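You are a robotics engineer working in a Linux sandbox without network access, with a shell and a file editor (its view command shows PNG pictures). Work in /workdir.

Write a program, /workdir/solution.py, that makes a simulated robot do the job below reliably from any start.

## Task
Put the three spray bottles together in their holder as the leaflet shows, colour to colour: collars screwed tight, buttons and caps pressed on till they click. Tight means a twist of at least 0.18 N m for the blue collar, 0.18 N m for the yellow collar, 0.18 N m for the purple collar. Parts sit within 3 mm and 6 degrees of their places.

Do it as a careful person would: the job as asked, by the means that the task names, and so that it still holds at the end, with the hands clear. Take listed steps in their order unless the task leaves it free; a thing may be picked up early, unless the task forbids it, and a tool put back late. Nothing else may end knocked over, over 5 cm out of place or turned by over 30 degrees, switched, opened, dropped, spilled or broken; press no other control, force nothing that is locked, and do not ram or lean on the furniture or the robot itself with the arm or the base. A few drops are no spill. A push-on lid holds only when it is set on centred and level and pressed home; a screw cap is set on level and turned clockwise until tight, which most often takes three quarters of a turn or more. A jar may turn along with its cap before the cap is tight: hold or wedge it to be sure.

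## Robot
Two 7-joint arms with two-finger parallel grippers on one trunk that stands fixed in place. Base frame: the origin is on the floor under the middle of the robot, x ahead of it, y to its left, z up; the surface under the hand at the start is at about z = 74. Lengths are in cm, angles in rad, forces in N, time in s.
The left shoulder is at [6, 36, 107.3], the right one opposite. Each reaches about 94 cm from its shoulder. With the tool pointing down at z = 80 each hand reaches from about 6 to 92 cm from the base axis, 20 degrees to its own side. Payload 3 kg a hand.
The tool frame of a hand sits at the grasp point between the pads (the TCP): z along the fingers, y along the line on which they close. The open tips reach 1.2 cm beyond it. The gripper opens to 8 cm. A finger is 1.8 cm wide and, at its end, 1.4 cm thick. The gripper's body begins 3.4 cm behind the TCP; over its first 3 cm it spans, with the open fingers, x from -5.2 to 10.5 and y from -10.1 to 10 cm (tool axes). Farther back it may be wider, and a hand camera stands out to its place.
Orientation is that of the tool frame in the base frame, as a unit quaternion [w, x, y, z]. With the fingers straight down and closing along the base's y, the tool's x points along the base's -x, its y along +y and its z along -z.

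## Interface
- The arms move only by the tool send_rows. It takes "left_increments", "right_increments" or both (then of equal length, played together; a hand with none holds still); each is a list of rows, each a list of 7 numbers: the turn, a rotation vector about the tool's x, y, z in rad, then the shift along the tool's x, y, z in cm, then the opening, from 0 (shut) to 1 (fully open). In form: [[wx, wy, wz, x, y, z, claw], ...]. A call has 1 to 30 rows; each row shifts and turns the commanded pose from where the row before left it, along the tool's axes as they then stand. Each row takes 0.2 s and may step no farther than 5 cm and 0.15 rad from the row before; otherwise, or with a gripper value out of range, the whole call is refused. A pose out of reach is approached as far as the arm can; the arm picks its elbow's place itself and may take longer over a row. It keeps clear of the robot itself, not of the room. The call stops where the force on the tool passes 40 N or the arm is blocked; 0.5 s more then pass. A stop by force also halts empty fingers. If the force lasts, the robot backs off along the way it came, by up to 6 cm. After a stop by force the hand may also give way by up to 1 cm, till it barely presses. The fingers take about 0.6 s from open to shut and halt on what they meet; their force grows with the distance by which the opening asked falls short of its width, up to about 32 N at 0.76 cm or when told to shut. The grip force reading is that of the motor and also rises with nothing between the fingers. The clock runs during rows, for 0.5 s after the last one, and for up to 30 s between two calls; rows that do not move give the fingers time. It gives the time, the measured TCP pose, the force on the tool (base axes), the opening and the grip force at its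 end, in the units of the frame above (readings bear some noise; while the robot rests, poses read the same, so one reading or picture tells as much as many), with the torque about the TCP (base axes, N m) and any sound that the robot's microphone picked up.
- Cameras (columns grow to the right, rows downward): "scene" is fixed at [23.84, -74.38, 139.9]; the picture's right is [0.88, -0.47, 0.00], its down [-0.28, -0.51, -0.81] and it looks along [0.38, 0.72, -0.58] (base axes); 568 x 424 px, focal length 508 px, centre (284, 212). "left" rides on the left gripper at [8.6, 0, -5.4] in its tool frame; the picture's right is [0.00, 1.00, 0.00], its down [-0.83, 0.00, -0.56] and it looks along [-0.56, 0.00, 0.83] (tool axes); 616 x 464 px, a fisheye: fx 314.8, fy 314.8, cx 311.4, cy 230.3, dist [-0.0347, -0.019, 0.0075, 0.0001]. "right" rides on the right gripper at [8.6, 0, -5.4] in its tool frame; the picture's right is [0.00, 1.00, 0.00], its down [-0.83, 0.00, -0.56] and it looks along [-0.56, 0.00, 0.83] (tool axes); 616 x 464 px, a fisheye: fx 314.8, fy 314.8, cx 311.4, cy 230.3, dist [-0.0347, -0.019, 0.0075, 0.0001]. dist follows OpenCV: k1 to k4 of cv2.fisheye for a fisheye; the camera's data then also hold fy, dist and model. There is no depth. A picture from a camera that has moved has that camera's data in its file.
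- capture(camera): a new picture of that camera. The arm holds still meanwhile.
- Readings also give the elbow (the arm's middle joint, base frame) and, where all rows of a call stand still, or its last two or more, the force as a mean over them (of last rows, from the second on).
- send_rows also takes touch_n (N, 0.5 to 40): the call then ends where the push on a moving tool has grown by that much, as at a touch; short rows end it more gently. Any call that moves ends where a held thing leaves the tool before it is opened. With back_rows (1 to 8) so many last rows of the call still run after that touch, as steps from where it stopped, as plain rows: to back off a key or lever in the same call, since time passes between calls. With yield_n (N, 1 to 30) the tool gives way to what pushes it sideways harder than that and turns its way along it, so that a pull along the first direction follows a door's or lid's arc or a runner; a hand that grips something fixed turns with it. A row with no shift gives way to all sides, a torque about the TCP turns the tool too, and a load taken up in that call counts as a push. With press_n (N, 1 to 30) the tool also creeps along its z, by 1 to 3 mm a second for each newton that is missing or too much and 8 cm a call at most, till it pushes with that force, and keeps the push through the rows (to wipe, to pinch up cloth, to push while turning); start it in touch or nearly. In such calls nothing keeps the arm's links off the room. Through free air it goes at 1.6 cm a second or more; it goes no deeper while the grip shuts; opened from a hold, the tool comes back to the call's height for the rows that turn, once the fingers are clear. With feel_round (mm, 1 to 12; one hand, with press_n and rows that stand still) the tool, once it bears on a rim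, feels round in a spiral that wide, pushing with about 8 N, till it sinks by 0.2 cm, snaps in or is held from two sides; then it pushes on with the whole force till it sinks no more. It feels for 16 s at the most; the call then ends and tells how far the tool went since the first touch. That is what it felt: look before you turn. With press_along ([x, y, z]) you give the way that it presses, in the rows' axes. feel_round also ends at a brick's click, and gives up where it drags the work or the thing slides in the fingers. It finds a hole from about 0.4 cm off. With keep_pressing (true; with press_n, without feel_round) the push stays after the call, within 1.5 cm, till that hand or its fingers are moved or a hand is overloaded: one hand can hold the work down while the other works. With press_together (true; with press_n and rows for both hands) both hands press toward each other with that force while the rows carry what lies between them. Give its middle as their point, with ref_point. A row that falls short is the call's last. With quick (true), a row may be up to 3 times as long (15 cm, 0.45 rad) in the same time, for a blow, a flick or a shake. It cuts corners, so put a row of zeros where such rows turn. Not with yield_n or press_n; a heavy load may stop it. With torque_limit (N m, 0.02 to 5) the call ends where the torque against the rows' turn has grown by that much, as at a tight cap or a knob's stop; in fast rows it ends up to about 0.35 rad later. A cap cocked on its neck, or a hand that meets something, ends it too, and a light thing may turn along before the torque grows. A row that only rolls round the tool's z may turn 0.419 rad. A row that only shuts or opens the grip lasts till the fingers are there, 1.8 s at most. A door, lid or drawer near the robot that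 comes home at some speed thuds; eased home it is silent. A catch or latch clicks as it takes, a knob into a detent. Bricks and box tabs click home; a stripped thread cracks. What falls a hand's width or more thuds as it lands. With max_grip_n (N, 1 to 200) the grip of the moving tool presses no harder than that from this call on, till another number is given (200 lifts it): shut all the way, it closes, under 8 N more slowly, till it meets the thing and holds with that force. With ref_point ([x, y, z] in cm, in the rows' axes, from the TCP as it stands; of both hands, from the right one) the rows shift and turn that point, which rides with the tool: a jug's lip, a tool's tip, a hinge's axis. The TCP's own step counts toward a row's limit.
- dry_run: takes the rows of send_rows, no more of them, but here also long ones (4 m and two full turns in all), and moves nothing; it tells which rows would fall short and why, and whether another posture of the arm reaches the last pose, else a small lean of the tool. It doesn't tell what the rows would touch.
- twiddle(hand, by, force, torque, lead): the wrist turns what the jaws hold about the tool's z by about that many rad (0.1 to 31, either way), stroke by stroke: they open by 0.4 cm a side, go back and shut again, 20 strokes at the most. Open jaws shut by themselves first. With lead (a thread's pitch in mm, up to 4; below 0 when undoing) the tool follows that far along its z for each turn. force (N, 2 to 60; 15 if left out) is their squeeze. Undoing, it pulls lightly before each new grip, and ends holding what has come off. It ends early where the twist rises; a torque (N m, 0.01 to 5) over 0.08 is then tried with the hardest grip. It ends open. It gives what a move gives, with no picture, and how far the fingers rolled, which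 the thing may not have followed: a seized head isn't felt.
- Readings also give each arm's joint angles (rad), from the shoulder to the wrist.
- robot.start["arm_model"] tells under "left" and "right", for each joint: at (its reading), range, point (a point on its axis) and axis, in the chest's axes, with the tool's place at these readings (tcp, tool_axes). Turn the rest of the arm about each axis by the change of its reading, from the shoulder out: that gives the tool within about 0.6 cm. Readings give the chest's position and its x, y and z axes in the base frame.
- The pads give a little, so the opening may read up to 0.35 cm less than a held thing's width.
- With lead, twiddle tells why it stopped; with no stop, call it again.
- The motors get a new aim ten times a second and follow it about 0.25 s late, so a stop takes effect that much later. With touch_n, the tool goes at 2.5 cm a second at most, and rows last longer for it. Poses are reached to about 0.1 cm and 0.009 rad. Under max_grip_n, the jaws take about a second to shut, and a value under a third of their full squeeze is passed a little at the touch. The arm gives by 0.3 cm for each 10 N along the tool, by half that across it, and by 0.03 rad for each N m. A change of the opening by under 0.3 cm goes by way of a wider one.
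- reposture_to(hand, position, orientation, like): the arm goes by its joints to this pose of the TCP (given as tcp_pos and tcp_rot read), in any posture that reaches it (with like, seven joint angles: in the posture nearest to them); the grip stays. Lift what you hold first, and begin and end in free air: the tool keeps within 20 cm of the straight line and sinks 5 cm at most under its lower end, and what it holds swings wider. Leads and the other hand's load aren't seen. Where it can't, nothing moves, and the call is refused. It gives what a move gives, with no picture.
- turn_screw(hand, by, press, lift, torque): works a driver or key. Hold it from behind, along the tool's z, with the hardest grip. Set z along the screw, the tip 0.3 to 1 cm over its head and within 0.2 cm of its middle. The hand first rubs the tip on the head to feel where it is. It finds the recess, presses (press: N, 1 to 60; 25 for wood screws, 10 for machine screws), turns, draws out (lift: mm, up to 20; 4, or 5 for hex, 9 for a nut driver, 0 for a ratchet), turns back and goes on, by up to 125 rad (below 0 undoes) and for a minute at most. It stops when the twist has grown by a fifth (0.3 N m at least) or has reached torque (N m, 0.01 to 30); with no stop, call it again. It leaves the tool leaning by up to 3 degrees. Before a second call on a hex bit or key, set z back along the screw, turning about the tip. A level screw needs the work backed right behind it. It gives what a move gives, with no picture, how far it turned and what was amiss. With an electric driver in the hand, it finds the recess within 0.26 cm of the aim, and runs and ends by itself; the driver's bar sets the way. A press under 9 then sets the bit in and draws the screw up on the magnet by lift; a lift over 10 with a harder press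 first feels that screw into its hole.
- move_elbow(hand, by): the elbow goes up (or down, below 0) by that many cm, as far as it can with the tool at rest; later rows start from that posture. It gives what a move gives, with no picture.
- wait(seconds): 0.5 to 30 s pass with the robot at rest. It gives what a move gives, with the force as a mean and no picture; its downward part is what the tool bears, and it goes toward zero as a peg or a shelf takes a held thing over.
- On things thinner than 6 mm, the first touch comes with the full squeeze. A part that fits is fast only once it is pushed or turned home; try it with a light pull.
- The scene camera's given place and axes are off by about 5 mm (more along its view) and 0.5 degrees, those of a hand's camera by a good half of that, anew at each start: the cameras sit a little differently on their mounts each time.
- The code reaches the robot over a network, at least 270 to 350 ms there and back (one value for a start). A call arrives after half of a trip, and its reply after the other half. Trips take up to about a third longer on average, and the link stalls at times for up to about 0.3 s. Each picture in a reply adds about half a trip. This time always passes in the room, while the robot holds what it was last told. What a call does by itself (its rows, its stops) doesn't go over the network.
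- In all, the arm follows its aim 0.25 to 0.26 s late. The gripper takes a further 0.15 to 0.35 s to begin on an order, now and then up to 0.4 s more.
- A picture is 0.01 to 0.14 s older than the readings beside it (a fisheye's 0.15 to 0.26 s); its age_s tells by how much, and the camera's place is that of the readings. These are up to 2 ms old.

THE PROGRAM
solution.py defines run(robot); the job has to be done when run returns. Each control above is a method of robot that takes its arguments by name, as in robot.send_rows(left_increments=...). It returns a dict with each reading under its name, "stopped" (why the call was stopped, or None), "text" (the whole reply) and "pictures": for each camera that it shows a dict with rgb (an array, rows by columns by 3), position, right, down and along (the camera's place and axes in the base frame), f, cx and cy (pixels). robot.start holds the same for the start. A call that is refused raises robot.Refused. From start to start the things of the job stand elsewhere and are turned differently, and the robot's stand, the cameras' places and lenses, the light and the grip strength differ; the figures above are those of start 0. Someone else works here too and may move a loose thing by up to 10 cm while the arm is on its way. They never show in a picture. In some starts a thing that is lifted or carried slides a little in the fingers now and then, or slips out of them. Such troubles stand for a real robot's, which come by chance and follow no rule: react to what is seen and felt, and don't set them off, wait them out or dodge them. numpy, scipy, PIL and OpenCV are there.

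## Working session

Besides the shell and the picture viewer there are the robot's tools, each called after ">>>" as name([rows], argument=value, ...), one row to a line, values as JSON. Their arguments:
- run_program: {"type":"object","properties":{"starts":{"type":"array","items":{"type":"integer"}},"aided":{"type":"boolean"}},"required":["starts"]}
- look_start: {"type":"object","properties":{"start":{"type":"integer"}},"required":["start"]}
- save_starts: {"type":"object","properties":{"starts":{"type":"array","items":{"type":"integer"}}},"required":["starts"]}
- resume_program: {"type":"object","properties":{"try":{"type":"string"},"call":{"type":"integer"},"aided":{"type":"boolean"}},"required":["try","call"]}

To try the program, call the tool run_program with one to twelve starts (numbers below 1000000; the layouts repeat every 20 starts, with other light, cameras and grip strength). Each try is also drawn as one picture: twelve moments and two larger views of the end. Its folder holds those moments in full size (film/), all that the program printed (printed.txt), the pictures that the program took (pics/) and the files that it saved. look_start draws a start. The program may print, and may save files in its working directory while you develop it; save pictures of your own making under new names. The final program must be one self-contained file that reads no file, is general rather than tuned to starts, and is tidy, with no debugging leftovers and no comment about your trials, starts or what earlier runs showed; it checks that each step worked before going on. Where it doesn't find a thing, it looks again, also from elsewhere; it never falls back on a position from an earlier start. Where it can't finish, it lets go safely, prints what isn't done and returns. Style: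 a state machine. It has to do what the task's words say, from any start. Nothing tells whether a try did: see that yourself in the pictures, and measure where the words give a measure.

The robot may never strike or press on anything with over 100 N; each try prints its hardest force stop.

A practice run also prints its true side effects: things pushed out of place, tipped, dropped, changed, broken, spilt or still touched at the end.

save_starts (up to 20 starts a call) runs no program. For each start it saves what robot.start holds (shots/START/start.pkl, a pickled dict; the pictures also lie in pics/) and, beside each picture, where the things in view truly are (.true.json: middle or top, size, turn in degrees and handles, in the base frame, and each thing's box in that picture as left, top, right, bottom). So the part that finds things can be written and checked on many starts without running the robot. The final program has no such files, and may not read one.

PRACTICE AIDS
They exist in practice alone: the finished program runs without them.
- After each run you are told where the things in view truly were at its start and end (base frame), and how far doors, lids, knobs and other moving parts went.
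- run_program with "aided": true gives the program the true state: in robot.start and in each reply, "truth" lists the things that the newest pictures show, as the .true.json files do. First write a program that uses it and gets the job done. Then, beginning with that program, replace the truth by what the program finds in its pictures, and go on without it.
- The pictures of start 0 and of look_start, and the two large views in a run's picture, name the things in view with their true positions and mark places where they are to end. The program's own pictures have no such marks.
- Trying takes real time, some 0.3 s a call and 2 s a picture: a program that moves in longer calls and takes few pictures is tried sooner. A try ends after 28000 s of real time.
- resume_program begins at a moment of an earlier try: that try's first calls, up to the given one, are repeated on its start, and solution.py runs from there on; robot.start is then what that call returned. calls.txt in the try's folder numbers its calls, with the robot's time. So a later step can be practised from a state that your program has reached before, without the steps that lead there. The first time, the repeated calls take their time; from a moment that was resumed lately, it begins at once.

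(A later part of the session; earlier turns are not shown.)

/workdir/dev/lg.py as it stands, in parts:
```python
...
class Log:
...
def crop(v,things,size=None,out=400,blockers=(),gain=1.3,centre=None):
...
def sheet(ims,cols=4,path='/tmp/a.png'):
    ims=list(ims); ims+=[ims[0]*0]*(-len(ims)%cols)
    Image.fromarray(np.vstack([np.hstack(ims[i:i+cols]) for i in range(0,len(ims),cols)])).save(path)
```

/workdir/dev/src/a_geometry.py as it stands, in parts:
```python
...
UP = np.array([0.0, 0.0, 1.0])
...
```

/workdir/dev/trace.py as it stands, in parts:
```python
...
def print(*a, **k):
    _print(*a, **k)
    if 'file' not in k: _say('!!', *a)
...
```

>>> run_program(starts=[20,26,27,31,36,39,23,25], aided=true)

```text
start 20: the program ran to its end; ended at 858 s after 357 calls; force stops 0; side effects: none; picture: runs/020_start20/film.png
truly, at the start (base frame, cm): blue bottle middle [52.2, 20.0, 78.6], turned 66.0 degrees; spray pump middle [71.9, -32.8, 80.9], turned -73.0 degrees; yellow bottle middle [58.6, 29.8, 78.6], turned 132.0 degrees; spray pump middle [73.6, -38.1, 80.9], turned -73.0 degrees; purple bottle middle [43.8, 25.2, 78.6], turned 65.0 degrees; spray pump middle [75.2, -43.3, 80.9], turned -73.0 degrees; blue collar middle [70.6, -2.6, 75.1], turned 99.0 degrees; spray button middle [64.0, -32.3, 74.7], turned 20.0 degrees; blue cap middle [50.4, -30.2, 75.8], turned -54.0 degrees; yellow collar middle [64.8, 4.1, 75.1], turned -8.0 degrees; spray button middle [63.1, -27.4, 74.7], turned -64.0 degrees; yellow cap middle [67.8, -12.7, 75.8], turned 120.0 degrees; purple collar middle [43.1, 3.7, 75.1], turned 144.0 degrees; spray button middle [43.8, -11.8, 74.7], turned 168.0 degrees; purple cap middle [78.6, -22.8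, 75.8], turned -3.0 degrees; pump stand middle [73.6, -38.1, 78.8], turned -73.0 degrees
truly, at the end (base frame, cm): blue bottle middle [58.8, 1.5, 79.4], turned 0.0 degrees; spray pump middle [58.8, 1.5, 81.2], turned -48.0 degrees; yellow bottle middle [58.8, -7.0, 79.4], turned 89.0 degrees; purple bottle middle [58.8, -15.5, 79.4], turned -1.0 degrees; blue collar middle [58.8, 1.5, 83.9], turned 7.0 degrees; blue cap middle [58.8, 1.5, 86.4], turned -31.0 degrees; yellow collar middle [58.8, -7.0, 83.9], turned 103.0 degrees; yellow cap middle [58.8, -7.0, 86.4], turned 7.0 degrees; purple collar middle [58.8, -15.5, 83.9], turned -142.0 degrees; spray button middle [58.8, 1.5, 86.6], turned -100.0 degrees; purple cap middle [58.8, -15.5, 86.4], turned 15.0 degrees; blue sock peg middle [66.4, 54.1, 78.8], turned -90.0 degrees; blue sock peg middle [66.4, 58.7, 78.8], turned -90.0 degrees; yellow sock peg middle [66.4, 63.3, 78.8], turned -90.0 degrees; yellow sock peg middle [71.2, 54.1, 78.8], turned -90.0 degrees; yellow sock peg middle [71.2, 58.7, 78.8], turned -90.0 degrees
all three bottles are put together

start 26: the program ran to its end; ended at 949 s after 399 calls; force stops 0; side effects: none; picture: runs/020_start26/film.png
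truly, at the start (base frame, cm): blue bottle middle [63.4, 25.9, 78.6], turned 50.0 degrees; spray pump middle [54.6, -39.0, 80.9], turned -87.0 degrees; yellow bottle middle [64.0, -20.9, 78.6], turned 110.0 degrees; spray pump middle [54.9, -44.5, 80.9], turned -87.0 degrees; purple bottle middle [39.8, 19.1, 78.6], turned -17.0 degrees; spray pump middle [55.2, -50.0, 80.9], turned -87.0 degrees; blue collar middle [64.0, -7.5, 75.1], turned -112.0 degrees; spray button middle [47.8, -12.7, 74.7], turned 177.0 degrees; blue cap middle [45.7, -43.3, 75.8], turned 171.0 degrees; yellow collar middle [41.3, -3.1, 75.1], turned -65.0 degrees; spray button middle [59.3, -10.2, 74.7], turned 86.0 degrees; yellow cap middle [42.9, -25.4, 75.8], turned -77.0 degrees; purple collar middle [38.3, -11.0, 75.1], turned 166.0 degrees; spray button middle [60.4, -30.6, 74.7], turned -72.0 degrees; purple cap middle [62.8, -35.4, 75.8], turned 166.0 degrees; spray leaflet middle [83.5, 0.6, 87.3], turned -97.0 degrees
truly, at the end (base frame, cm): blue bottle middle [53.8, -3.4, 79.4], turned 0.0 degrees; spray pump middle [53.9, -3.4, 81.2], turned -58.0 degrees; yellow bottle middle [53.9, -12.0, 79.4], turned 90.0 degrees; spray pump middle [53.8, -20.5, 81.2], turned -65.0 degrees; purple bottle middle [53.8, -20.5, 79.4], turned -91.0 degrees; spray pump middle [53.9, -11.9, 81.2], turned -45.0 degrees; blue collar middle [53.8, -3.4, 83.9], turned 134.0 degrees; spray button middle [53.9, -11.9, 86.6], turned 109.0 degrees; blue cap middle [53.8, -3.4, 86.4], turned -148.0 degrees; yellow collar middle [53.9, -12.0, 83.9], turned -89.0 degrees; spray button middle [53.8, -20.5, 86.6], turned 98.0 degrees; yellow cap middle [53.8, -12.0, 86.4], turned -66.0 degrees;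 purple collar middle [53.8, -20.5, 83.9], turned 27.0 degrees; spray button middle [53.9, -3.4, 86.6], turned -109.0 degrees; purple cap middle [53.8, -20.5, 86.4], turned 173.0 degrees; pump stand middle [54.8, -44.5, 78.8], turned -87.0 degrees
all three bottles are put together

start 27: the program ran to its end; ended at 863 s after 336 calls; force stops 0; side effects: none; picture: runs/020_start27/film.png
truly, at the start (base frame, cm): blue bottle middle [58.4, 17.3, 78.6], turned -176.0 degrees; spray pump middle [61.0, -34.8, 80.9], turned -88.0 degrees; yellow bottle middle [47.2, 9.7, 78.6], turned 9.0 degrees; spray pump middle [61.1, -40.3, 80.9], turned -88.0 degrees; purple bottle middle [59.3, -8.3, 78.6], turned 172.0 degrees; spray pump middle [61.3, -45.8, 80.9], turned -88.0 degrees; blue collar middle [30.5, -16.0, 75.1], turned -163.0 degrees; spray button middle [53.4, -14.8, 74.7], turned 115.0 degrees; blue cap middle [32.7, -23.7, 75.8], turned -132.0 degrees; yellow collar middle [27.5, -7.6, 75.1], turned 80.0 degrees; spray button middle [38.4, -18.6, 74.7], turned 124.0 degrees; yellow cap middle [44.6, -31.7, 75.8], turned 162.0 degrees; purple collar middle [33.1, 1.8, 75.1], turned 13.0 degrees; spray button middle [68.0, -47.7, 74.7], turned -81.0 degrees; purple cap middle [39.6, -44.4, 75.8], turned 151.0 degrees; pump stand middle [61.1, -40.3, 78.8], turned -88.0 degrees
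truly, at the end (base frame, cm): blue bottle middle [46.8, 21.2, 76.1], turned -17.0 degrees; spray pump middle [43.8, -12.0, 81.2], turned -69.0 degrees; yellow bottle middle [43.8, -12.0, 79.4], turned -2.0 degrees; spray pump middle [43.9, -20.6, 81.2], turned -66.0 degrees; purple bottle middle [43.8, -20.5, 79.4], turned -180.0 degrees; spray pump middle [61.3, -45.8, 80.9], turned -88.0 degrees; blue collar middle [30.5, -16.0, 75.1], turned -163.0 degrees; spray button middle [43.9, -20.6, 86.6], turned -164.0 degrees; blue cap middle [32.7, -23.7, 75.8], turned -132.0 degrees; yellow collar middle [43.8, -12.0, 83.9], turned 152.0 degrees; spray button middle [43.8, -12.0, 86.6], turned 53.0 degrees; yellow cap middle [43.8, -12.0, 86.4], turned 162.0 degrees; purple collar middle [43.8, -20.5, 83.9], turned -1.0 degrees; spray button middle [68.0, -47.7, 74.7], turned -81.0 degrees; purple cap middle [43.8, -20.5, 86.4], turned -176.0 degrees; blue sock peg middle [51.4, 49.1, 78.8], turned -90.0 degrees
carry: the blue bottle has left the fingers
not done: bottle of the blue bottle: none was found that could be grasped; pump of the blue bottle; collar of the blue bottle; button of the blue bottle; cap of the blue bottle

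start 31: the program ran to its end; ended at 1101 s after 481 calls; force stops 0; side effects: none; picture: runs/020_start31/film.png
truly, at the start (base frame, cm): blue bottle middle [51.5, 29.0, 78.6], turned -145.0 degrees; spray pump middle [49.1, -29.9, 80.9], turned -115.0 degrees; yellow bottle middle [43.5, 13.9, 78.6], turned 138.0 degrees; spray pump middle [46.8, -34.9, 80.9], turned -115.0 degrees; purple bottle middle [34.1, 13.1, 78.6], turned 48.0 degrees; spray pump middle [44.4, -39.9, 80.9], turned -115.0 degrees; blue collar middle [41.0, 22.4, 75.1], turned -21.0 degrees; spray button middle [55.3, 5.7, 74.7], turned -50.0 degrees; blue cap middle [57.8, -20.0, 75.8], turned 4.0 degrees; yellow collar middle [67.4, 11.7, 75.1], turned -27.0 degrees; spray button middle [32.5, -3.9, 74.7], turned 67.0 degrees; yellow cap middle [34.7, -14.4, 75.8], turned -154.0 degrees; purple collar middle [38.9, 38.7, 75.1], turned 44.0 degrees; spray button middle [53.5, -4.6, 74.7], turned -95.0 degrees; purple cap middle [68.1, -13.9, 75.8], turned -53.0 degrees; spray leaflet middle [83.0, -4.0, 87.3], turned -87.0 degrees
truly, at the end (base frame, cm): blue bottle middle [48.8, 6.5, 79.4], turned 179.0 degrees; spray pump middle [48.8, -2.1, 81.2], turned -81.0 degrees; yellow bottle middle [48.8, -2.0, 79.4], turned 88.0 degrees; purple bottle middle [48.8, -10.5, 79.4], turned -1.0 degrees; blue collar middle [48.8, 6.5, 83.9], turned -45.0 degrees; blue cap middle [48.8, 6.5, 86.4], turned 61.0 degrees; yellow collar middle [48.8, -2.0, 83.9], turned -68.0 degrees; spray button middle [48.8, -2.1, 86.6], turned -159.0 degrees; yellow cap middle [38.9, -13.0, 75.6], turned 171.0 degrees; purple collar middle [48.8, -10.5, 83.9], turned -17.0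 degrees; purple cap middle [48.8, -10.5, 86.4], turned -44.0 degrees; pump stand middle [46.7, -35.0, 78.8], turned -115.0 degrees; blue sock peg middle [56.4, 59.1, 78.8], turned -90.0 degrees; blue sock peg middle [56.4, 63.7, 78.8], turned -90.0 degrees; dryer arm middle [42.7, 65.5, 75.9], turned -90.0 degrees; yellow sock peg middle [61.2, 59.1, 78.8], turned -90.0 degrees
carry: the yellow cap has left the fingers
not done: cap of the yellow bottle: none was found that could be grasped

start 36: the program ran to its end; ended at 926 s after 395 calls; force stops 0; side effects: none; picture: runs/020_start36/film.png
truly, at the start (base frame, cm): blue bottle middle [39.1, 35.8, 78.6], turned 2.0 degrees; spray pump middle [41.8, -21.2, 80.9], turned -60.0 degrees; yellow bottle middle [47.0, 30.6, 78.6], turned 49.0 degrees; spray pump middle [44.5, -25.9, 80.9], turned -60.0 degrees; purple bottle middle [32.7, 23.5, 78.6], turned 106.0 degrees; spray pump middle [47.3, -30.7, 80.9], turned -60.0 degrees; blue collar middle [33.0, 13.4, 75.1], turned -89.0 degrees; spray button middle [39.0, -4.9, 74.7], turned 30.0 degrees; blue cap middle [64.3, -36.1, 75.8], turned -4.0 degrees; yellow collar middle [35.1, 43.7, 75.1], turned 71.0 degrees; spray button middle [37.7, 14.1, 74.7], turned -3.0 degrees; yellow cap middle [72.1, -18.2, 75.8], turned -150.0 degrees; purple collar middle [51.9, 45.1, 75.1], turned 79.0 degrees; spray button middle [33.0, 7.1, 74.7], turned 36.0 degrees; purple cap middle [58.6, -21.1, 75.8], turned 81.0 degrees; spray leaflet middle [69.7, 14.2, 87.3], turned -101.0 degrees
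truly, at the end (base frame, cm): blue bottle middle [37.0, 39.5, 76.1], turned 74.0 degrees; spray pump middle [34.6, 8.0, 76.1], turned -176.0 degrees; yellow bottle middle [34.8, 6.2, 76.1], turned 94.0 degrees; spray pump middle [43.9, -5.5, 81.2], turned -34.0 degrees; purple bottle middle [43.9, -5.5, 79.4], turned 90.0 degrees; spray pump middle [47.3, -30.8, 80.9], turned -60.0 degrees; blue collar middle [30.0, 17.2, 75.1], turned -63.0 degrees; spray button middle [34.2, 13.3, 76.1], turned -176.0 degrees; blue cap middle [64.3, -36.1, 75.8], turned -4.0 degrees; yellow collar middle [34.4, 10.7, 76.1], turned 4.0 degrees; spray button middle [37.7, 14.1, 74.7], turned -3.0 degrees; yellow cap middle [34.2, 13.1, 76.1], turned -176.0 degrees; purple collar middle [43.9, -5.5, 83.9], turned 19.0 degrees; spray button middle [43.9, -5.5, 86.6], turned 37.0 degrees; purple cap middle [43.9, -5.5, 86.4], turned 73.0 degrees; pump stand middle [44.5, -26.0, 78.8], turned -60.0 degrees
carry: the blue bottle has left the fingers
approach: the yellow collar is not where it was seen
grasp: the hand met something on its way down
grasp: the hand met something on its way down
grasp: the hand met something on its way down
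not done: bottle of the blue bottle: none was found that could be grasped; pump of the blue bottle; collar of the blue bottle; button of the blue bottle; cap of the blue bottle

start 39: the program ran to its end; ended at 842 s after 355 calls; force stops 0; side effects: none; picture: runs/020_start39/film.png
truly, at the start (base frame, cm): blue bottle middle [50.0, -2.5, 78.6], turned -94.0 degrees; spray pump middle [54.7, -16.5, 80.9], turned -73.0 degrees; yellow bottle middle [33.2, -3.1, 78.6], turned -138.0 degrees; spray pump middle [56.3, -21.7, 80.9], turned -73.0 degrees; purple bottle middle [41.0, 39.4, 78.6], turned 82.0 degrees; spray pump middle [57.9, -27.0, 80.9], turned -73.0 degrees; blue collar middle [55.4, 4.3, 75.1], turned -118.0 degrees; spray button middle [31.5, -35.6, 74.7], turned 166.0 degrees; blue cap middle [35.8, -12.7, 75.8], turned 158.0 degrees; yellow collar middle [35.7, 25.7, 75.1], turned 162.0 degrees; spray button middle [35.7, -34.5, 74.7], turned 54.0 degrees; yellow cap middle [37.9, 5.2, 75.8], turned 1.0 degrees; purple collar middle [31.8, 5.7, 75.1], turned -11.0 degrees; spray button middle [49.6, -9.2, 74.7], turned 49.0 degrees; purple cap middle [45.1, -24.7, 75.8], turned -140.0 degrees; pump stand middle [56.3, -21.7, 78.8], turned -73.0 degrees
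truly, at the end (base frame, cm): blue bottle middle [43.8, 6.5, 79.4], turned -91.0 degrees; yellow bottle middle [43.8, -2.0, 79.4], turned -91.0 degrees; spray pump middle [43.7, -10.5, 81.2], turned -56.0 degrees; purple bottle middle [43.8, -10.5, 79.4], turned -1.0 degrees; spray pump middle [43.8, -2.0, 81.2], turned -46.0 degrees; blue collar middle [43.8, 6.5, 83.9], turned 148.0 degrees; spray button middle [43.7, -10.5, 86.6], turned -165.0 degrees; blue cap middle [43.8, 6.5, 86.4], turned 124.0 degrees; yellow collar middle [43.8, -2.0, 83.9], turned 136.0 degrees; spray button middle [43.8, -2.0, 86.6], turned 100.0 degrees; yellow cap middle [43.8, -2.0, 86.4], turned 12.0 degrees; purple collar middle [43.8, -10.5, 83.9], turned -13.0 degrees; purple cap middle [43.8, -10.5, 86.4], turned -124.0 degrees; yellow sock peg middle [56.2, 59.1, 78.8], turned -90.0 degrees; peg stand middle [53.8, 66.0, 77.4], turned -90.0 degrees; pump stand middle [56.3, -21.7, 78.8], turned -73.0 degrees
all three bottles are put together

start 23: the program ran to its end; ended at 828 s after 352 calls; force stops 0; side effects: none; picture: runs/020_start23/film.png
truly, at the start (base frame, cm): blue bottle middle [51.7, -7.2, 78.6], turned 50.0 degrees; spray pump middle [49.4, -31.3, 80.9], turned -77.0 degrees; yellow bottle middle [59.1, -20.3, 78.6], turned 39.0 degrees; spray pump middle [50.6, -36.6, 80.9], turned -77.0 degrees; purple bottle middle [38.9, 10.4, 78.6], turned 85.0 degrees; spray pump middle [51.8, -42.0, 80.9], turned -77.0 degrees; blue collar middle [35.9, -13.2, 75.1], turned -55.0 degrees; spray button middle [25.1, -52.6, 74.7], turned -174.0 degrees; blue cap middle [61.3, -30.2, 75.8], turned 43.0 degrees; yellow collar middle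 [31.5, 1.6, 75.1], turned 40.0 degrees; yellow cap middle [32.9, -51.3, 75.8], turned -46.0 degrees; purple collar middle [27.3, 11.2, 75.1], turned 134.0 degrees; spray button middle [39.7, -43.2, 74.7], turned 8.0 degrees; purple cap middle [38.4, -28.3, 75.8], turned -38.0 degrees; pump stand middle [50.6, -36.6, 78.8], turned -77.0 degrees; spray leaflet middle [78.3, -18.5, 87.3], turned -87.0 degrees
truly, at the end (base frame, cm): blue bottle middle [43.8, -3.5, 79.4], turned 88.0 degrees; spray pump middle [43.8, -3.5, 81.2], turned -47.0 degrees; yellow bottle middle [43.8, -12.0, 79.4], turned 88.0 degrees; spray pump middle [43.7, -20.5, 81.2], turned -56.0 degrees; purple bottle middle [43.7, -20.6, 79.4], turned 90.0 degrees; spray pump middle [43.7, -12.0, 81.2], turned -55.0 degrees; blue collar middle [43.8, -3.5, 83.9], turned -115.0 degrees; spray button middle [43.7, -12.0, 86.6], turned -107.0 degrees; blue cap middle [43.8, -3.5, 86.4], turned -50.0 degrees; yellow collar middle [43.8, -12.0, 83.9], turned 12.0 degrees; yellow cap middle [43.8, -12.0, 86.4], turned 54.0 degrees; purple collar middle [43.7, -20.6, 83.9], turned 6.0 degrees; purple cap middle [43.7, -20.6, 86.4], turned -26.0 degrees; pump stand middle [50.6, -36.7, 78.8], turned -77.0 degrees; peg stand middle [53.8, 56.0, 77.4], turned -90.0 degrees
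all three bottles are put together

start 25: the program ran to its end; ended at 861 s after 373 calls; force stops 0; side effects: none; picture: runs/020_start25/film.png
truly, at the start (base frame, cm): blue bottle middle [35.4, -2.4, 78.6], turned -90.0 degrees; spray pump middle [48.2, -36.4, 80.9], turned -56.0 degrees; yellow bottle middle [42.1, -17.8, 78.6], turned 116.0 degrees; spray pump middle [51.2, -40.9, 80.9], turned -56.0 degrees; purple bottle middle [52.2, 17.6, 78.6], turned -138.0 degrees; spray pump middle [54.3, -45.5, 80.9], turned -56.0 degrees; blue collar middle [36.0, 11.0, 75.1], turned -68.0 degrees; spray button middle [66.0, -17.4, 74.7], turned 29.0 degrees; blue cap middle [36.2, -16.3, 75.8], turned -84.0 degrees; yellow collar middle [53.4, 10.1, 75.1], turned 92.0 degrees; spray button middle [36.2, -25.1, 74.7], turned -39.0 degrees; yellow cap middle [32.1, -42.4, 75.8], turned 107.0 degrees; purple collar middle [44.0, 17.6, 75.1], turned 43.0 degrees; spray button middle [60.9, -16.3, 74.7], turned 3.0 degrees; purple cap middle [61.0, -10.5, 75.8], turned -107.0 degrees; pump stand middle [51.2, -40.9, 78.8], turned -56.0 degrees
truly, at the end (base frame, cm): blue bottle middle [48.8, -3.5, 79.4], turned 179.0 degrees; yellow bottle middle [48.8, -12.0, 79.4], turned 179.0 degrees; purple bottle middle [48.8, -20.5, 79.4], turned -91.0 degrees; blue collar middle [48.8, -3.5, 83.9], turned -80.0 degrees; blue cap middle [48.8, -3.5, 86.4], turned -95.0 degrees; yellow collar middle [48.8, -12.0, 83.9], turned 68.0 degrees; yellow cap middle [48.8, -12.0, 86.4], turned 130.0 degrees; purple collar middle [48.8, -20.5, 83.9], turned 8.0 degrees; purple cap middle [48.8, -20.5, 86.4], turned -107.0 degrees; pump stand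 middle [51.2, -40.9, 78.8], turned -56.0 degrees; dryer arm middle [37.9, 55.4, 75.9], turned -90.0 degrees; dryer arm middle [33.1, 55.4, 75.9], turned -90.0 degrees; arm rest middle [40.3, 55.0, 75.2], turned -90.0 degrees; peg stand middle [58.8, 56.0, 77.4], turned -90.0 degrees
grasp: the fingers did not close on the button
approach: the button is not where it was seen
all three bottles are put together
```

```bash
cd /workdir; for s in 27 31 36; do grep -B9 -A4 "has left the fingers" runs/020_start$s/trace.txt | cut -c1-260; echo; done; grep -n -A24 "^SEAT \[('cap', 'yellow')" runs/020_start36/trace.txt | cut -c1-220
```

```text
   l57 t=155.5 n=26 p=[58.53 17.24 87.07] y=0.06 pt=0.00 w=5.35 f=[-0.8 -0.1 -0.8] mz=0.0 q35=-0.6,0.4
   look #19 call 58 TRUE [58.4, 17.3, 78.6] foot 74.0 yaw -176.0 tilt 0
   resight [58.36 17.3  74.  ] off [-0.06  0.01 -0.  ] tilt 0.00 sup [0.89]
GRASP [('bottle', 'blue')] cpu 27
   l59 t=159.8 n=7 p=[58.35 17.39 80.54] y=0.06 pt=0.00 w=5.35 f=[-0.2 -0.6 -0.1] mz=-0.02 q35=-0.5,0.5 touch_n=4
   l60 t=161.0 n=1 p=[58.28 17.22 80.19] y=0.06 pt=-0.01 w=5.35 f=[ 0.7  0.6 -0.6] mz=-0.02 q35=-0.5,0.5 touch_n=4
   l61 t=163.3 n=2 p=[58.29 17.22 80.21] y=0.06 pt=-0.01 w=4.15 f=[0.5 0.  0.3] mz=-0.03 q35=-0.5,0.5
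CARRY [('bottle', 'blue')] cpu 27
   l62 t=165.5 n=4 p=[58.3  17.31 93.54] y=0.07 pt=-0.00 w=0.03 f=[-0.1 -0.3 -1. ] mz=0.03 q35=-0.7,0.2 stopped in row 4 (left hand): the held thing left the tool; the commanded pose is now the measured one
!! carry: the blue bottle has left the fingers
RECOVER [('bottle', 'blue')] cpu 27
   l63 t=167.1 n=2 p=[58.29 17.31 93.53] y=0.07 pt=-0.00 w=1.1 f=[-0.1  0.1 -0.3] mz=0.0 q35=-0.7,0.2
   l64 t=168.8 n=4 p=[ 58.27  17.32 100.49] y=0.06 pt=-0.00 w=1.1 f=[ 1.1  0.3 -0.3] mz=0.0 q35=-0.7,0.1
SEARCH [('bottle', 'blue')] cpu 27

   look #95 call 388 TRUE [34.7, -14.4, 75.8] foot 74.0 yaw -154.0 tilt 0
   resight [ 34.76 -14.39  74.  ] off [-0.03  0.01 -0.  ] tilt 0.00 sup [0.76]
GRASP [('cap', 'yellow')] cpu 48
   l389 t=882.9 n=8 p=[ 34.89 -14.43  76.72] y=-2.55 pt=0.00 w=4.19 f=[-0.4 -0.9 -0.1] mz=-0.03 q35=0.4,-0.5 touch_n=4
   l390 t=884.0 n=1 p=[ 34.8  -14.38  76.6 ] y=-2.55 pt=0.00 w=4.19 f=[0.3 0.4 0.2] mz=0.01 q35=0.4,-0.5 touch_n=4
   l391 t=885.7 n=2 p=[ 34.77 -14.49  76.62] y=-2.55 pt=0.00 w=3.04 f=[-0.2  0.9  0.9] mz=0.01 q35=0.4,-0.5
CARRY [('cap', 'yellow')] cpu 48
   l392 t=887.6 n=5 p=[ 34.59 -14.41  93.89] y=-2.55 pt=0.00 w=3.02 f=[-0.4 -0.9  0.1] mz=0.02 q35=0.6,-0.2
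   l393 t=890.2 n=13 p=[43.27 -7.12 93.89] y=-1.74 pt=-0.01 w=0.0 f=[ 0.8  1.5 -0.1] mz=0.03 q35=0.4,-0.1 heard: thud stopped in row 9 (left hand): the held thing left the tool; the commanded pose is now the measured one
!! carry: the yellow cap has left the fingers
RECOVER [('cap', 'yellow')] cpu 48
   l394 t=891.9 n=2 p=[43.15 -7.24 93.91] y=-1.74 pt=-0.01 w=1.1 f=[-0.2  0.3  0.4] mz=0.01 q35=0.4,-0.1
   l395 t=893.5 n=4 p=[ 43.24  -7.3  100.79] y=-1.74 pt=-0.01 w=1.1 f=[ 0.6  0.2 -0.4] mz=0.01 q35=0.5,-0.1
SEARCH [('cap', 'yellow')] cpu 48

   look #29 call 78 TRUE [39.1, 35.8, 78.6] foot 74.0 yaw 2.0 tilt 0
   resight [39.18 35.83 74.  ] off [0.01 0.02 0.  ] tilt 0.00 sup [0.97]
GRASP [('bottle', 'blue')] cpu 45
   l79 t=211.6 n=8 p=[39.1  35.77 80.53] y=0.04 pt=0.00 w=5.27 f=[-0.1 -0.5  0.1] mz=-0.02 q35=0.5,-0.3 touch_n=4
   l80 t=212.6 n=1 p=[39.25 35.78 80.16] y=0.04 pt=-0.00 w=5.27 f=[0.6 0.4 0.1] mz=-0.03 q35=0.4,-0.4 touch_n=4
   l81 t=214.2 n=2 p=[39.24 35.8  80.16] y=0.04 pt=-0.01 w=4.16 f=[ 0.   0.7 -0.5] mz=-0.02 q35=0.4,-0.4
CARRY [('bottle', 'blue')] cpu 45
   l82 t=215.7 n=3 p=[39.22 35.82 89.35] y=0.04 pt=-0.00 w=4.16 f=[-0.3  0.8 -0.3] mz=0.01 q35=0.6,0.4
   l83 t=217.7 n=8 p=[42.34 18.8  89.33] y=0.01 pt=-0.00 w=0.0 f=[ 0.3 -0.2 -0.4] mz=0.03 q35=0.9,0.2 heard: thud stopped in row 7 (left hand): the held thing left the tool; the commanded pose is now the measured one
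!! carry: the blue bottle has left the fingers
RECOVER [('bottle', 'blue')] cpu 45
   l84 t=219.3 n=2 p=[42.31 18.98 89.39] y=0.01 pt=-0.01 w=1.1 f=[0.2 0.5 0. ] mz=0.01 q35=0.9,0.2
   l85 t=221.0 n=4 p=[42.35 18.94 96.47] y=0.01 pt=-0.01 w=1.1 f=[-0.9  0.1 -0.6] mz=0.01 q35=0.8,0.4
SEARCH [('bottle', 'blue')] cpu 45

613:SEAT [('cap', 'yellow')] cpu 94
614-   look #103 call 358 TRUE [44.2, 3.1, 91.2] foot 89.3 yaw -139.0 tilt 0 DIN [-0.18 -0.02  0.03]
615-   held [44.22  3.13 89.33] tilt 0.024 off [ 0.15  0.16 -0.1 ] SLID sup [0.47, 0.49, 0.85, 0.92, 0.79, 0.91] dz 0.01
616-   sight_seat [43.9   2.99 84.5 ] err [-0.32 -0.14 -4.83]
617-   r359 t=877.1 n=5 p=[43.75  2.88 88.14] y=0.98 pt=-0.02 w=3.0 f=[ 0.7 -0.7 -0.1] mz=0.0 q35=0.5,-0.3 touch_n=4
618-   look #104 call 360 TRUE [43.8, 3.0, 87.3] foot 85.4 yaw -139.0 tilt 1 DIN [ 0.06  0.07 -0.03]
619-   held [43.89  2.98 85.47] tilt 0.001 off [-0.01 -0.03  0.  ]  sup [0.91, 0.91] dz -0.01
620-   sight_seat [43.93  3.08 84.5 ] err [ 0.05  0.1  -0.97]
621-   r361 t=878.7 n=1 p=[43.78  2.98 88.16] y=0.98 pt=-0.02 w=3.0 f=[ 0.5  1.4 -0.2] mz=0.01 q35=0.5,-0.3 touch_n=4
622-   r362 t=880.9 n=7 p=[43.76  2.94 87.3 ] y=0.98 pt=-0.02 w=3.0 f=[-0.2 -1.8 -1.1] mz=-0.02 q35=0.5,-0.3 touch_n=8 heard: snap TOUCH
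623-RELEASE [('cap', 'yellow')] cpu 94
624-   r363 t=882.5 n=2 p=[43.76  2.93 87.3 ] y=0.98 pt=-0.02 w=4.06 f=[ 0.6  0.9 -0.7] mz=0.01 q35=0.5,-0.3
625-   r364 t=883.9 n=3 p=[43.67  3.02 91.38] y=0.98 pt=-0.03 w=4.06 f=[0.3 0.3 0.4] mz=0.02 q35=0.6,-0.2
626-   look #105 call 365 TRUE [43.6, 3.4, 88.7] foot 86.6 yaw -141.0 tilt 8
627-   top_sits False yellow cap rise -0.03 tilt 0.027 sup 0.28
628-   r366 t=885.6 n=1 p=[43.7   3.08 93.91] y=0.98 pt=-0.02 w=4.06 f=[-0.2 -0.3  0.8] mz=0.0 q35=0.6,-0.1
629-   r367 t=887.2 n=4 p=[44.65  4.16 93.98] y=1.00 pt=0.30 w=7.99 f=[-0.1 -0.4  0.6] mz=-0.03 q35=0.5,-0.3
630-   MOVED {'name': 'spray pump', 'centre': [34.6, 8.0, 76.1], 'size': [2.3, 2.3, 10.8], 'yaw': -176.0, 'tilt': 90, 'foot_top_z': [74.5, 77.7]} [[41.8, -21.2, 80.9], [44.5, -25.9, 80.9], [47.3, -30.7, 80.9]]
631-   MOVED {'name': 'yellow bottle', 'centre': [34.8, 6.2, 76.1], 'size': [4.2, 4.2, 9.2], 'yaw': 94.0, 'tilt': 90, 'foot_top_z': [74.0, 78.2]} [[47.0, 30.6, 78.6], [43.7, 2.9, 84.0], [43.8, 3.0, 82.0]]
632-   MOVED {'name': 'blue collar', 'centre': [30.0, 17.2, 75.1], 'size': [3.5, 3.5, 2.3], 'yaw': -63.0, 'tilt': 0, 'foot_top_z': [74.0, 76.3]} [[33.0, 13.4, 75.1]]
633-   MOVED {'name': 'spray button', 'centre': [34.2, 13.3, 76.1], 'size': [1.5, 1.5, 1.5], 'yaw': -176.0, 'tilt': 90, 'foot_top_z': [75.1, 77.2]} [[39.0, -4.9, 74.7], [37.7, 14.1, 74.7], [33.0, 7.1, 74.7]]
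634-   MOVED {'name': 'yellow collar', 'centre': [34.4, 10.7, 76.1], 'size': [3.5, 3.5, 2.3], 'yaw': 4.0, 'tilt': 90, 'foot_top_z': [73.6, 78.6]} [[35.1, 43.7, 75.1], [34.4, 45.1, 75.1], [43.7, 2.8, 89.7]]
635-   MOVED {'name': 'yellow cap', 'centre': [34.2, 13.1, 76.1], 'size': [3.1, 3.1, 3.7], 'yaw': -176.0, 'tilt': 90, 'foot_top_z': [73.9, 78.3]} [[72.1, -18.2, 75.8], [44.2, 3.1, 91.2], [43.8, 3.0, 87.3]]
636-   look #106 call 368 TRUE [34.2, 13.1, 76.1] foot 73.9 yaw -176.0 tilt 90
637-   top_sits False yellow cap rise -0.07 tilt 0.011 sup 0.24
```

```bash
cd /workdir; cat > /tmp/t6.py <<'EOF'
import sys; sys.path.insert(0,'/workdir/dev')
from lg import *
L=Log('020_start36')
sheet([crop(L[i],[],size=200,out=460,centre=L[i].tool_pos-UP*2) for i in (103,104,105)],3)
EOF
python3 /tmp/t6.py; grep -n "met something" -B3 runs/020_start36/trace.txt | cut -c1-200;  grep -n -B22 "^SEAT \[('cap', 'yellow')" runs/020_start36/trace.txt | cut -c1-220
```

```text
396-   resight [34.48 45.03 74.  ] off [ 0.02 -0.    0.  ] tilt 0.00 sup [0.78]
397-GRASP [('collar', 'yellow')] cpu 89
398-   l231 t=548.2 n=7 p=[34.58 45.1  80.69] y=0.20 pt=0.20 w=4.58 f=[-0.5 -0.5  0.7] mz=0.0 q35=0.2,-0.1 touch_n=4 TOUCH
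399:!! grasp: the hand met something on its way down
--
408-   resight [34.35 45.03 74.  ] off [-0.13 -0.    0.  ] tilt 0.00 sup [0.77]
409-GRASP [('collar', 'yellow')] cpu 89
410-   l236 t=560.1 n=7 p=[34.3  45.01 80.6 ] y=-2.75 pt=-0.20 w=4.52 f=[-0.2 -0.5  0. ] mz=0.02 q35=-0.7,0.1 touch_n=4 TOUCH
411:!! grasp: the hand met something on its way down
--
420-   resight [34.45 45.13 74.  ] off [0.11 0.1  0.  ] tilt 0.00 sup [0.79]
421-GRASP [('collar', 'yellow')] cpu 89
422-   l241 t=572.8 n=8 p=[34.46 45.04 80.65] y=0.78 pt=0.35 w=4.55 f=[-0.8  0.3  0.2] mz=0.01 q35=-0.3,0.3 touch_n=4 TOUCH
423:!! grasp: the hand met something on its way down
591-   sight_seat [43.86 -5.6  85.83] err [ 0.05  0.02 -0.96]
592-   l345 t=847.4 n=7 p=[43.91 -5.58 87.21] y=-1.18 pt=-0.00 w=1.34 f=[-0.8  0.1  0.8] mz=-0.03 q35=0.5,-0.3 touch_n=8 heard: snap TOUCH
593-RELEASE [('button', 'purple')] cpu 93
594-   l346 t=849.0 n=2 p=[43.93 -5.49 87.25] y=-1.18 pt=-0.00 w=2.47 f=[ 0.1 -0.3 -0.3] mz=0.0 q35=0.5,-0.3
595-   l347 t=850.4 n=3 p=[43.97 -5.48 91.2 ] y=-1.18 pt=-0.00 w=2.47 f=[ 0.5 -0.1  0.3] mz=0.01 q35=0.5,-0.2
596-   look #101 call 348 TRUE [43.9, -5.5, 86.6] foot 85.8 yaw 38.0 tilt 0
597-   top_sits True button rise -0.00 tilt 0.027 sup 0.92
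598-CHOOSE [('cap', 'yellow')] cpu 93
599-   fetching yellow cap [ 72.15 -18.31  74.  ] cost 0.32 right yaw 0.78 pitch 0.0 home True at [ 72.15 -18.31  76.6 ]
600-APPROACH [('cap', 'yellow')] cpu 93
601-   l349 t=852.6 n=4 p=[ 43.73  -5.47 106.12] y=-1.18 pt=0.00 w=2.47 f=[ 0.   0.  -0.3] mz=-0.01 q35=0.6,-0.0
602-   l350 t=856.9 n=17 p=[ 41.97  48.1  105.81] y=0.01 pt=0.01 w=7.96 f=[-0.5  0.5  0.5] mz=0.01 q35=-0.0,-0.0
603-   r351 t=861.3 n=18 p=[ 72.23 -18.23  83.82] y=0.78 pt=-0.00 w=4.13 f=[0.  0.6 1.2] mz=0.0 q35=0.3,-0.3
604-   look #102 call 352 TRUE [72.1, -18.2, 75.8] foot 74.0 yaw -150.0 tilt 0
605-   resight [ 72.04 -18.32  74.  ] off [-0.11 -0.01  0.  ] tilt 0.00 sup [0.8]
606-GRASP [('cap', 'yellow')] cpu 93
607-   r353 t=865.4 n=8 p=[ 71.95 -18.34  76.7 ] y=0.78 pt=0.00 w=4.13 f=[-0.1  0.2  0.3] mz=0.01 q35=0.3,-0.3 touch_n=4
608-   r354 t=866.4 n=1 p=[ 72.05 -18.32  76.6 ] y=0.78 pt=0.00 w=4.13 f=[-0.9  0.3 -0.1] mz=0.0 q35=0.3,-0.3 touch_n=4
609-   r355 t=868.0 n=2 p=[ 72.06 -18.27  76.61] y=0.78 pt=0.00 w=3.0 f=[ 0.6 -0.5 -0.5] mz=0.01 q35=0.3,-0.3
610-CARRY [('cap', 'yellow')] cpu 93
611-   r356 t=870.1 n=6 p=[ 71.81 -18.4   97.82] y=0.78 pt=-0.00 w=3.0 f=[ 0.7 -0.1 -0.6] mz=0.03 q35=0.4,-0.2
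612-   r357 t=873.7 n=14 p=[44.12  3.07 92.05] y=0.98 pt=0.00 w=3.0 f=[-0.6  0.3 -0.2] mz=0.0 q35=0.6,-0.2
613:SEAT [('cap', 'yellow')] cpu 94
```

View /tmp/a.png

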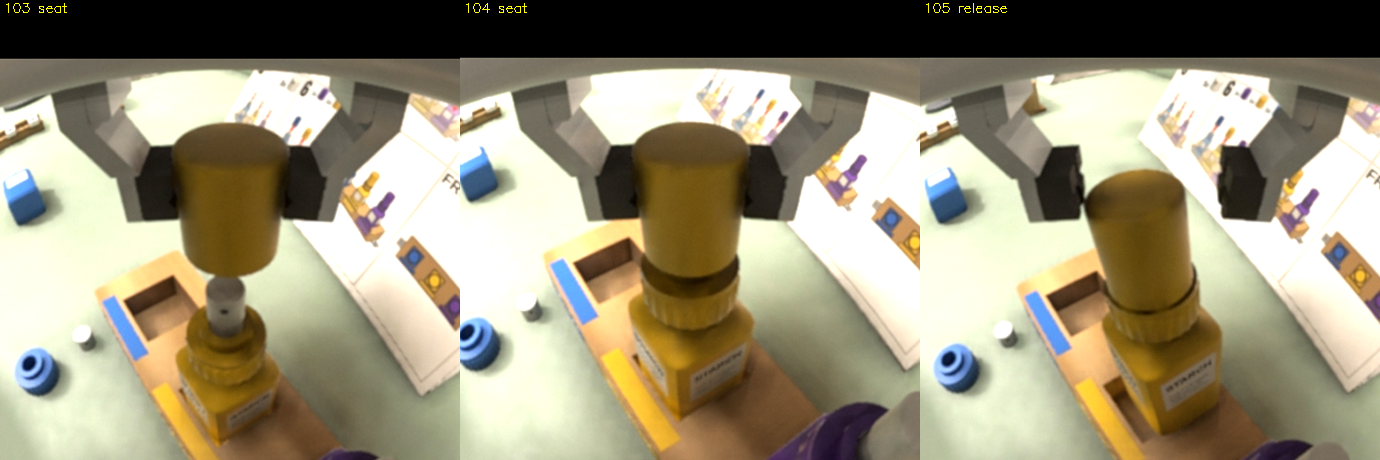

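```bash
cd /workdir; sed -n 380,440p runs/020_start36/trace.txt | cut -c1-190 | grep -v "^   find\|seated"; cat > /tmp/t6.py <<'EOF'
import sys; sys.path.insert(0,'/workdir/dev')
from lg import *
L=Log('020_start36')
idx=[i for i in range(len(L)) if L.L[i]['tag']=='approach' and 228<L.L[i]['call']<250]; print(idx)
sheet([crop(L[i],[],size=280,out=450) for i in idx[:3]],3)
EOF
python3 /tmp/t6.py
```

```text
   resight None sup [0.43]
!! approach: the yellow collar is not where it was seen
RECOVER [('collar', 'yellow')] cpu 88
   l224 t=539.2 n=2 p=[35.16 43.65 82.81] y=0.19 pt=0.20 w=5.67 f=[0.  0.1 0.3] mz=0.01 q35=0.2,-0.0
   l225 t=540.8 n=4 p=[35.02 43.77 89.71] y=0.19 pt=0.20 w=5.67 f=[ 0.  -0.7  0.4] mz=0.0 q35=0.2,0.1
SEARCH [('collar', 'yellow')] cpu 88
   l226 t=541.8 n=1 p=[35.06 43.79 92.94] y=0.19 pt=0.20 w=5.67 f=[ 0.7  0.6 -0.4] mz=0.0 q35=0.2,0.1
   l227 t=543.2 n=3 p=[33.52 43.63 93.09] y=0.07 pt=0.30 w=7.97 f=[-0.5 -0.7  0.1] mz=0.0 q35=0.2,0.0
   look #75 call 228 TRUE [34.4, 45.1, 75.1] foot 74.0 yaw 79.0 tilt 0
CHOOSE [('collar', 'yellow')] cpu 89
   fetching yellow collar [34.46 45.03 74.  ] cost 0.87 left yaw 0.19 pitch 0.2 home True at [34.46 45.03 75.65]
APPROACH [('collar', 'yellow')] cpu 89
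   l229 t=545.8 n=5 p=[34.32 44.95 82.59] y=0.19 pt=0.20 w=4.58 f=[0.  0.6 0.6] mz=0.04 q35=0.2,-0.0
   look #76 call 230 TRUE [34.4, 45.1, 75.1] foot 74.0 yaw 79.0 tilt 0
   resight [34.48 45.03 74.  ] off [ 0.02 -0.    0.  ] tilt 0.00 sup [0.78]
GRASP [('collar', 'yellow')] cpu 89
   l231 t=548.2 n=7 p=[34.58 45.1  80.69] y=0.20 pt=0.20 w=4.58 f=[-0.5 -0.5  0.7] mz=0.0 q35=0.2,-0.1 touch_n=4 TOUCH
!! grasp: the hand met something on its way down
RECOVER [('collar', 'yellow')] cpu 89
   l232 t=549.8 n=2 p=[34.58 45.1  80.69] y=0.20 pt=0.20 w=5.64 f=[ 0.  -0.3  0.1] mz=-0.02 q35=0.2,-0.1
   l233 t=551.5 n=4 p=[34.63 45.03 87.89] y=0.20 pt=0.20 w=5.64 f=[ 0.7 -0.8 -0.2] mz=0.02 q35=0.2,0.0
CHOOSE [('collar', 'yellow')] cpu 89
   fetching yellow collar [34.48 45.03 74.  ] cost 1.00 left yaw -2.75 pitch -0.2 home True at [34.48 45.03 75.65]
APPROACH [('collar', 'yellow')] cpu 89
   l234 t=557.6 n=26 p=[34.54 45.1  82.56] y=-2.76 pt=-0.20 w=4.52 f=[-0.6 -0.8  0.1] mz=0.0 q35=-0.7,-0.0
   look #77 call 235 TRUE [34.4, 45.1, 75.1] foot 74.0 yaw 79.0 tilt 0
   resight [34.35 45.03 74.  ] off [-0.13 -0.    0.  ] tilt 0.00 sup [0.77]
GRASP [('collar', 'yellow')] cpu 89
   l236 t=560.1 n=7 p=[34.3  45.01 80.6 ] y=-2.75 pt=-0.20 w=4.52 f=[-0.2 -0.5  0. ] mz=0.02 q35=-0.7,0.1 touch_n=4 TOUCH
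!! grasp: the hand met something on its way down
RECOVER [('collar', 'yellow')] cpu 89
   l237 t=561.7 n=2 p=[34.3  45.01 80.6 ] y=-2.75 pt=-0.20 w=5.65 f=[ 0.7 -0.5 -0.4] mz=0.02 q35=-0.7,0.1
   l238 t=563.3 n=4 p=[34.19 45.1  87.62] y=-2.75 pt=-0.20 w=5.65 f=[ 0.8  0.9 -0.8] mz=0.0 q35=-0.7,-0.3
CHOOSE [('collar', 'yellow')] cpu 89
   fetching yellow collar [34.35 45.03 74.  ] cost 1.02 left yaw 0.78 pitch 0.35 home True at [34.35 45.03 75.74]
APPROACH [('collar', 'yellow')] cpu 89
   l239 t=570.2 n=30 p=[34.39 45.02 82.76] y=0.79 pt=0.35 w=4.55 f=[-0.2 -1.1  0.3] mz=-0.02 q35=-0.3,0.2
   look #78 call 240 TRUE [34.4, 45.1, 75.1] foot 74.0 yaw 79.0 tilt 0
   resight [34.45 45.13 74.  ] off [0.11 0.1  0.  ] tilt 0.00 sup [0.79]
GRASP [('collar', 'yellow')] cpu 89
   l241 t=572.8 n=8 p=[34.46 45.04 80.65] y=0.78 pt=0.35 w=4.55 f=[-0.8  0.3  0.2] mz=0.01 q35=-0.3,0.3 touch_n=4 TOUCH
!! grasp: the hand met something on its way down
RECOVER [('collar', 'yellow')] cpu 89
   l242 t=574.2 n=2 p=[34.45 44.95 80.64] y=0.78 pt=0.35 w=5.66 f=[0.7 0.5 0.2] mz=0.01 q35=-0.3,0.3
   l243 t=575.8 n=4 p=[34.45 45.12 87.59] y=0.78 pt=0.35 w=5.66 f=[ 0.5  0.  -0.9] mz=0.0 q35=-0.3,0.1
CHOOSE [('collar', 'yellow')] cpu 89
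   fetching yellow collar [34.45 45.13 74.  ] cost 1.00 left yaw -0.40 pitch 0.35 home True at [34.45 45.13 75.74]
APPROACH [('collar', 'yellow')] cpu 89
   l244 t=579.5 n=14 p=[34.46 45.16 83.01] y=-0.39 pt=0.35 w=4.56 f=[ 0.  -0.2  0. ] mz=-0.01 q35=-0.2,-0.4
   MOVED {'name': 'blue bottle', 'centre': [35.7, 40.0, 76.8], 'size': [4.2, 4.2, 9.2], 'yaw': -74.0, 'tilt': 80, 'foot_top_z': [73.9, 79.6]} [[39.1, 35.8, 78.6], [36.3, 40.9, 76.8]]
   look #79 call 245 TRUE [34.0, 44.9, 75.1] foot 74.0 yaw 76.0 tilt 0
   resight [34.02 44.83 74.  ] off [-0.43 -0.3  -0.  ] tilt 0.00 sup [0.85]
GRASP [('collar', 'yellow')] cpu 89
   l246 t=583.7 n=8 p=[34.16 44.65 75.81] y=-0.40 pt=0.35 w=4.56 f=[-0.4 -0.5  0.4] mz=0.0 q35=-0.2,-0.4 touch_n=4
   l247 t=584.7 n=1 p=[33.97 44.85 75.74] y=-0.40 pt=0.34 w=4.56 f=[ 0.8 -0.9 -0.5] mz=0.0 q35=-0.2,-0.4 touch_n=4
   l248 t=586.9 n=2 p=[33.97 44.88 75.71] y=-0.40 pt=0.34 w=3.32 f=[-0.5  0.5 -0.2] mz=0.01 q35=-0.2,-0.4
CARRY [('collar', 'yellow')] cpu 89
   l249 t=588.7 n=5 p=[34.06 44.93 92.42] y=-0.40 pt=0.34 w=3.32 f=[-0.1 -0.2 -0.8] mz=0.0 q35=-0.2,-0.3
   l250 t=592.2 n=13 p=[43.76  2.8  90.24] y=-0.79 pt=0.35 w=3.32 f=[ 1.   0.7 -0.4] mz=0.01 q35=0.3,-0.1
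[76, 77, 78, 79]
```

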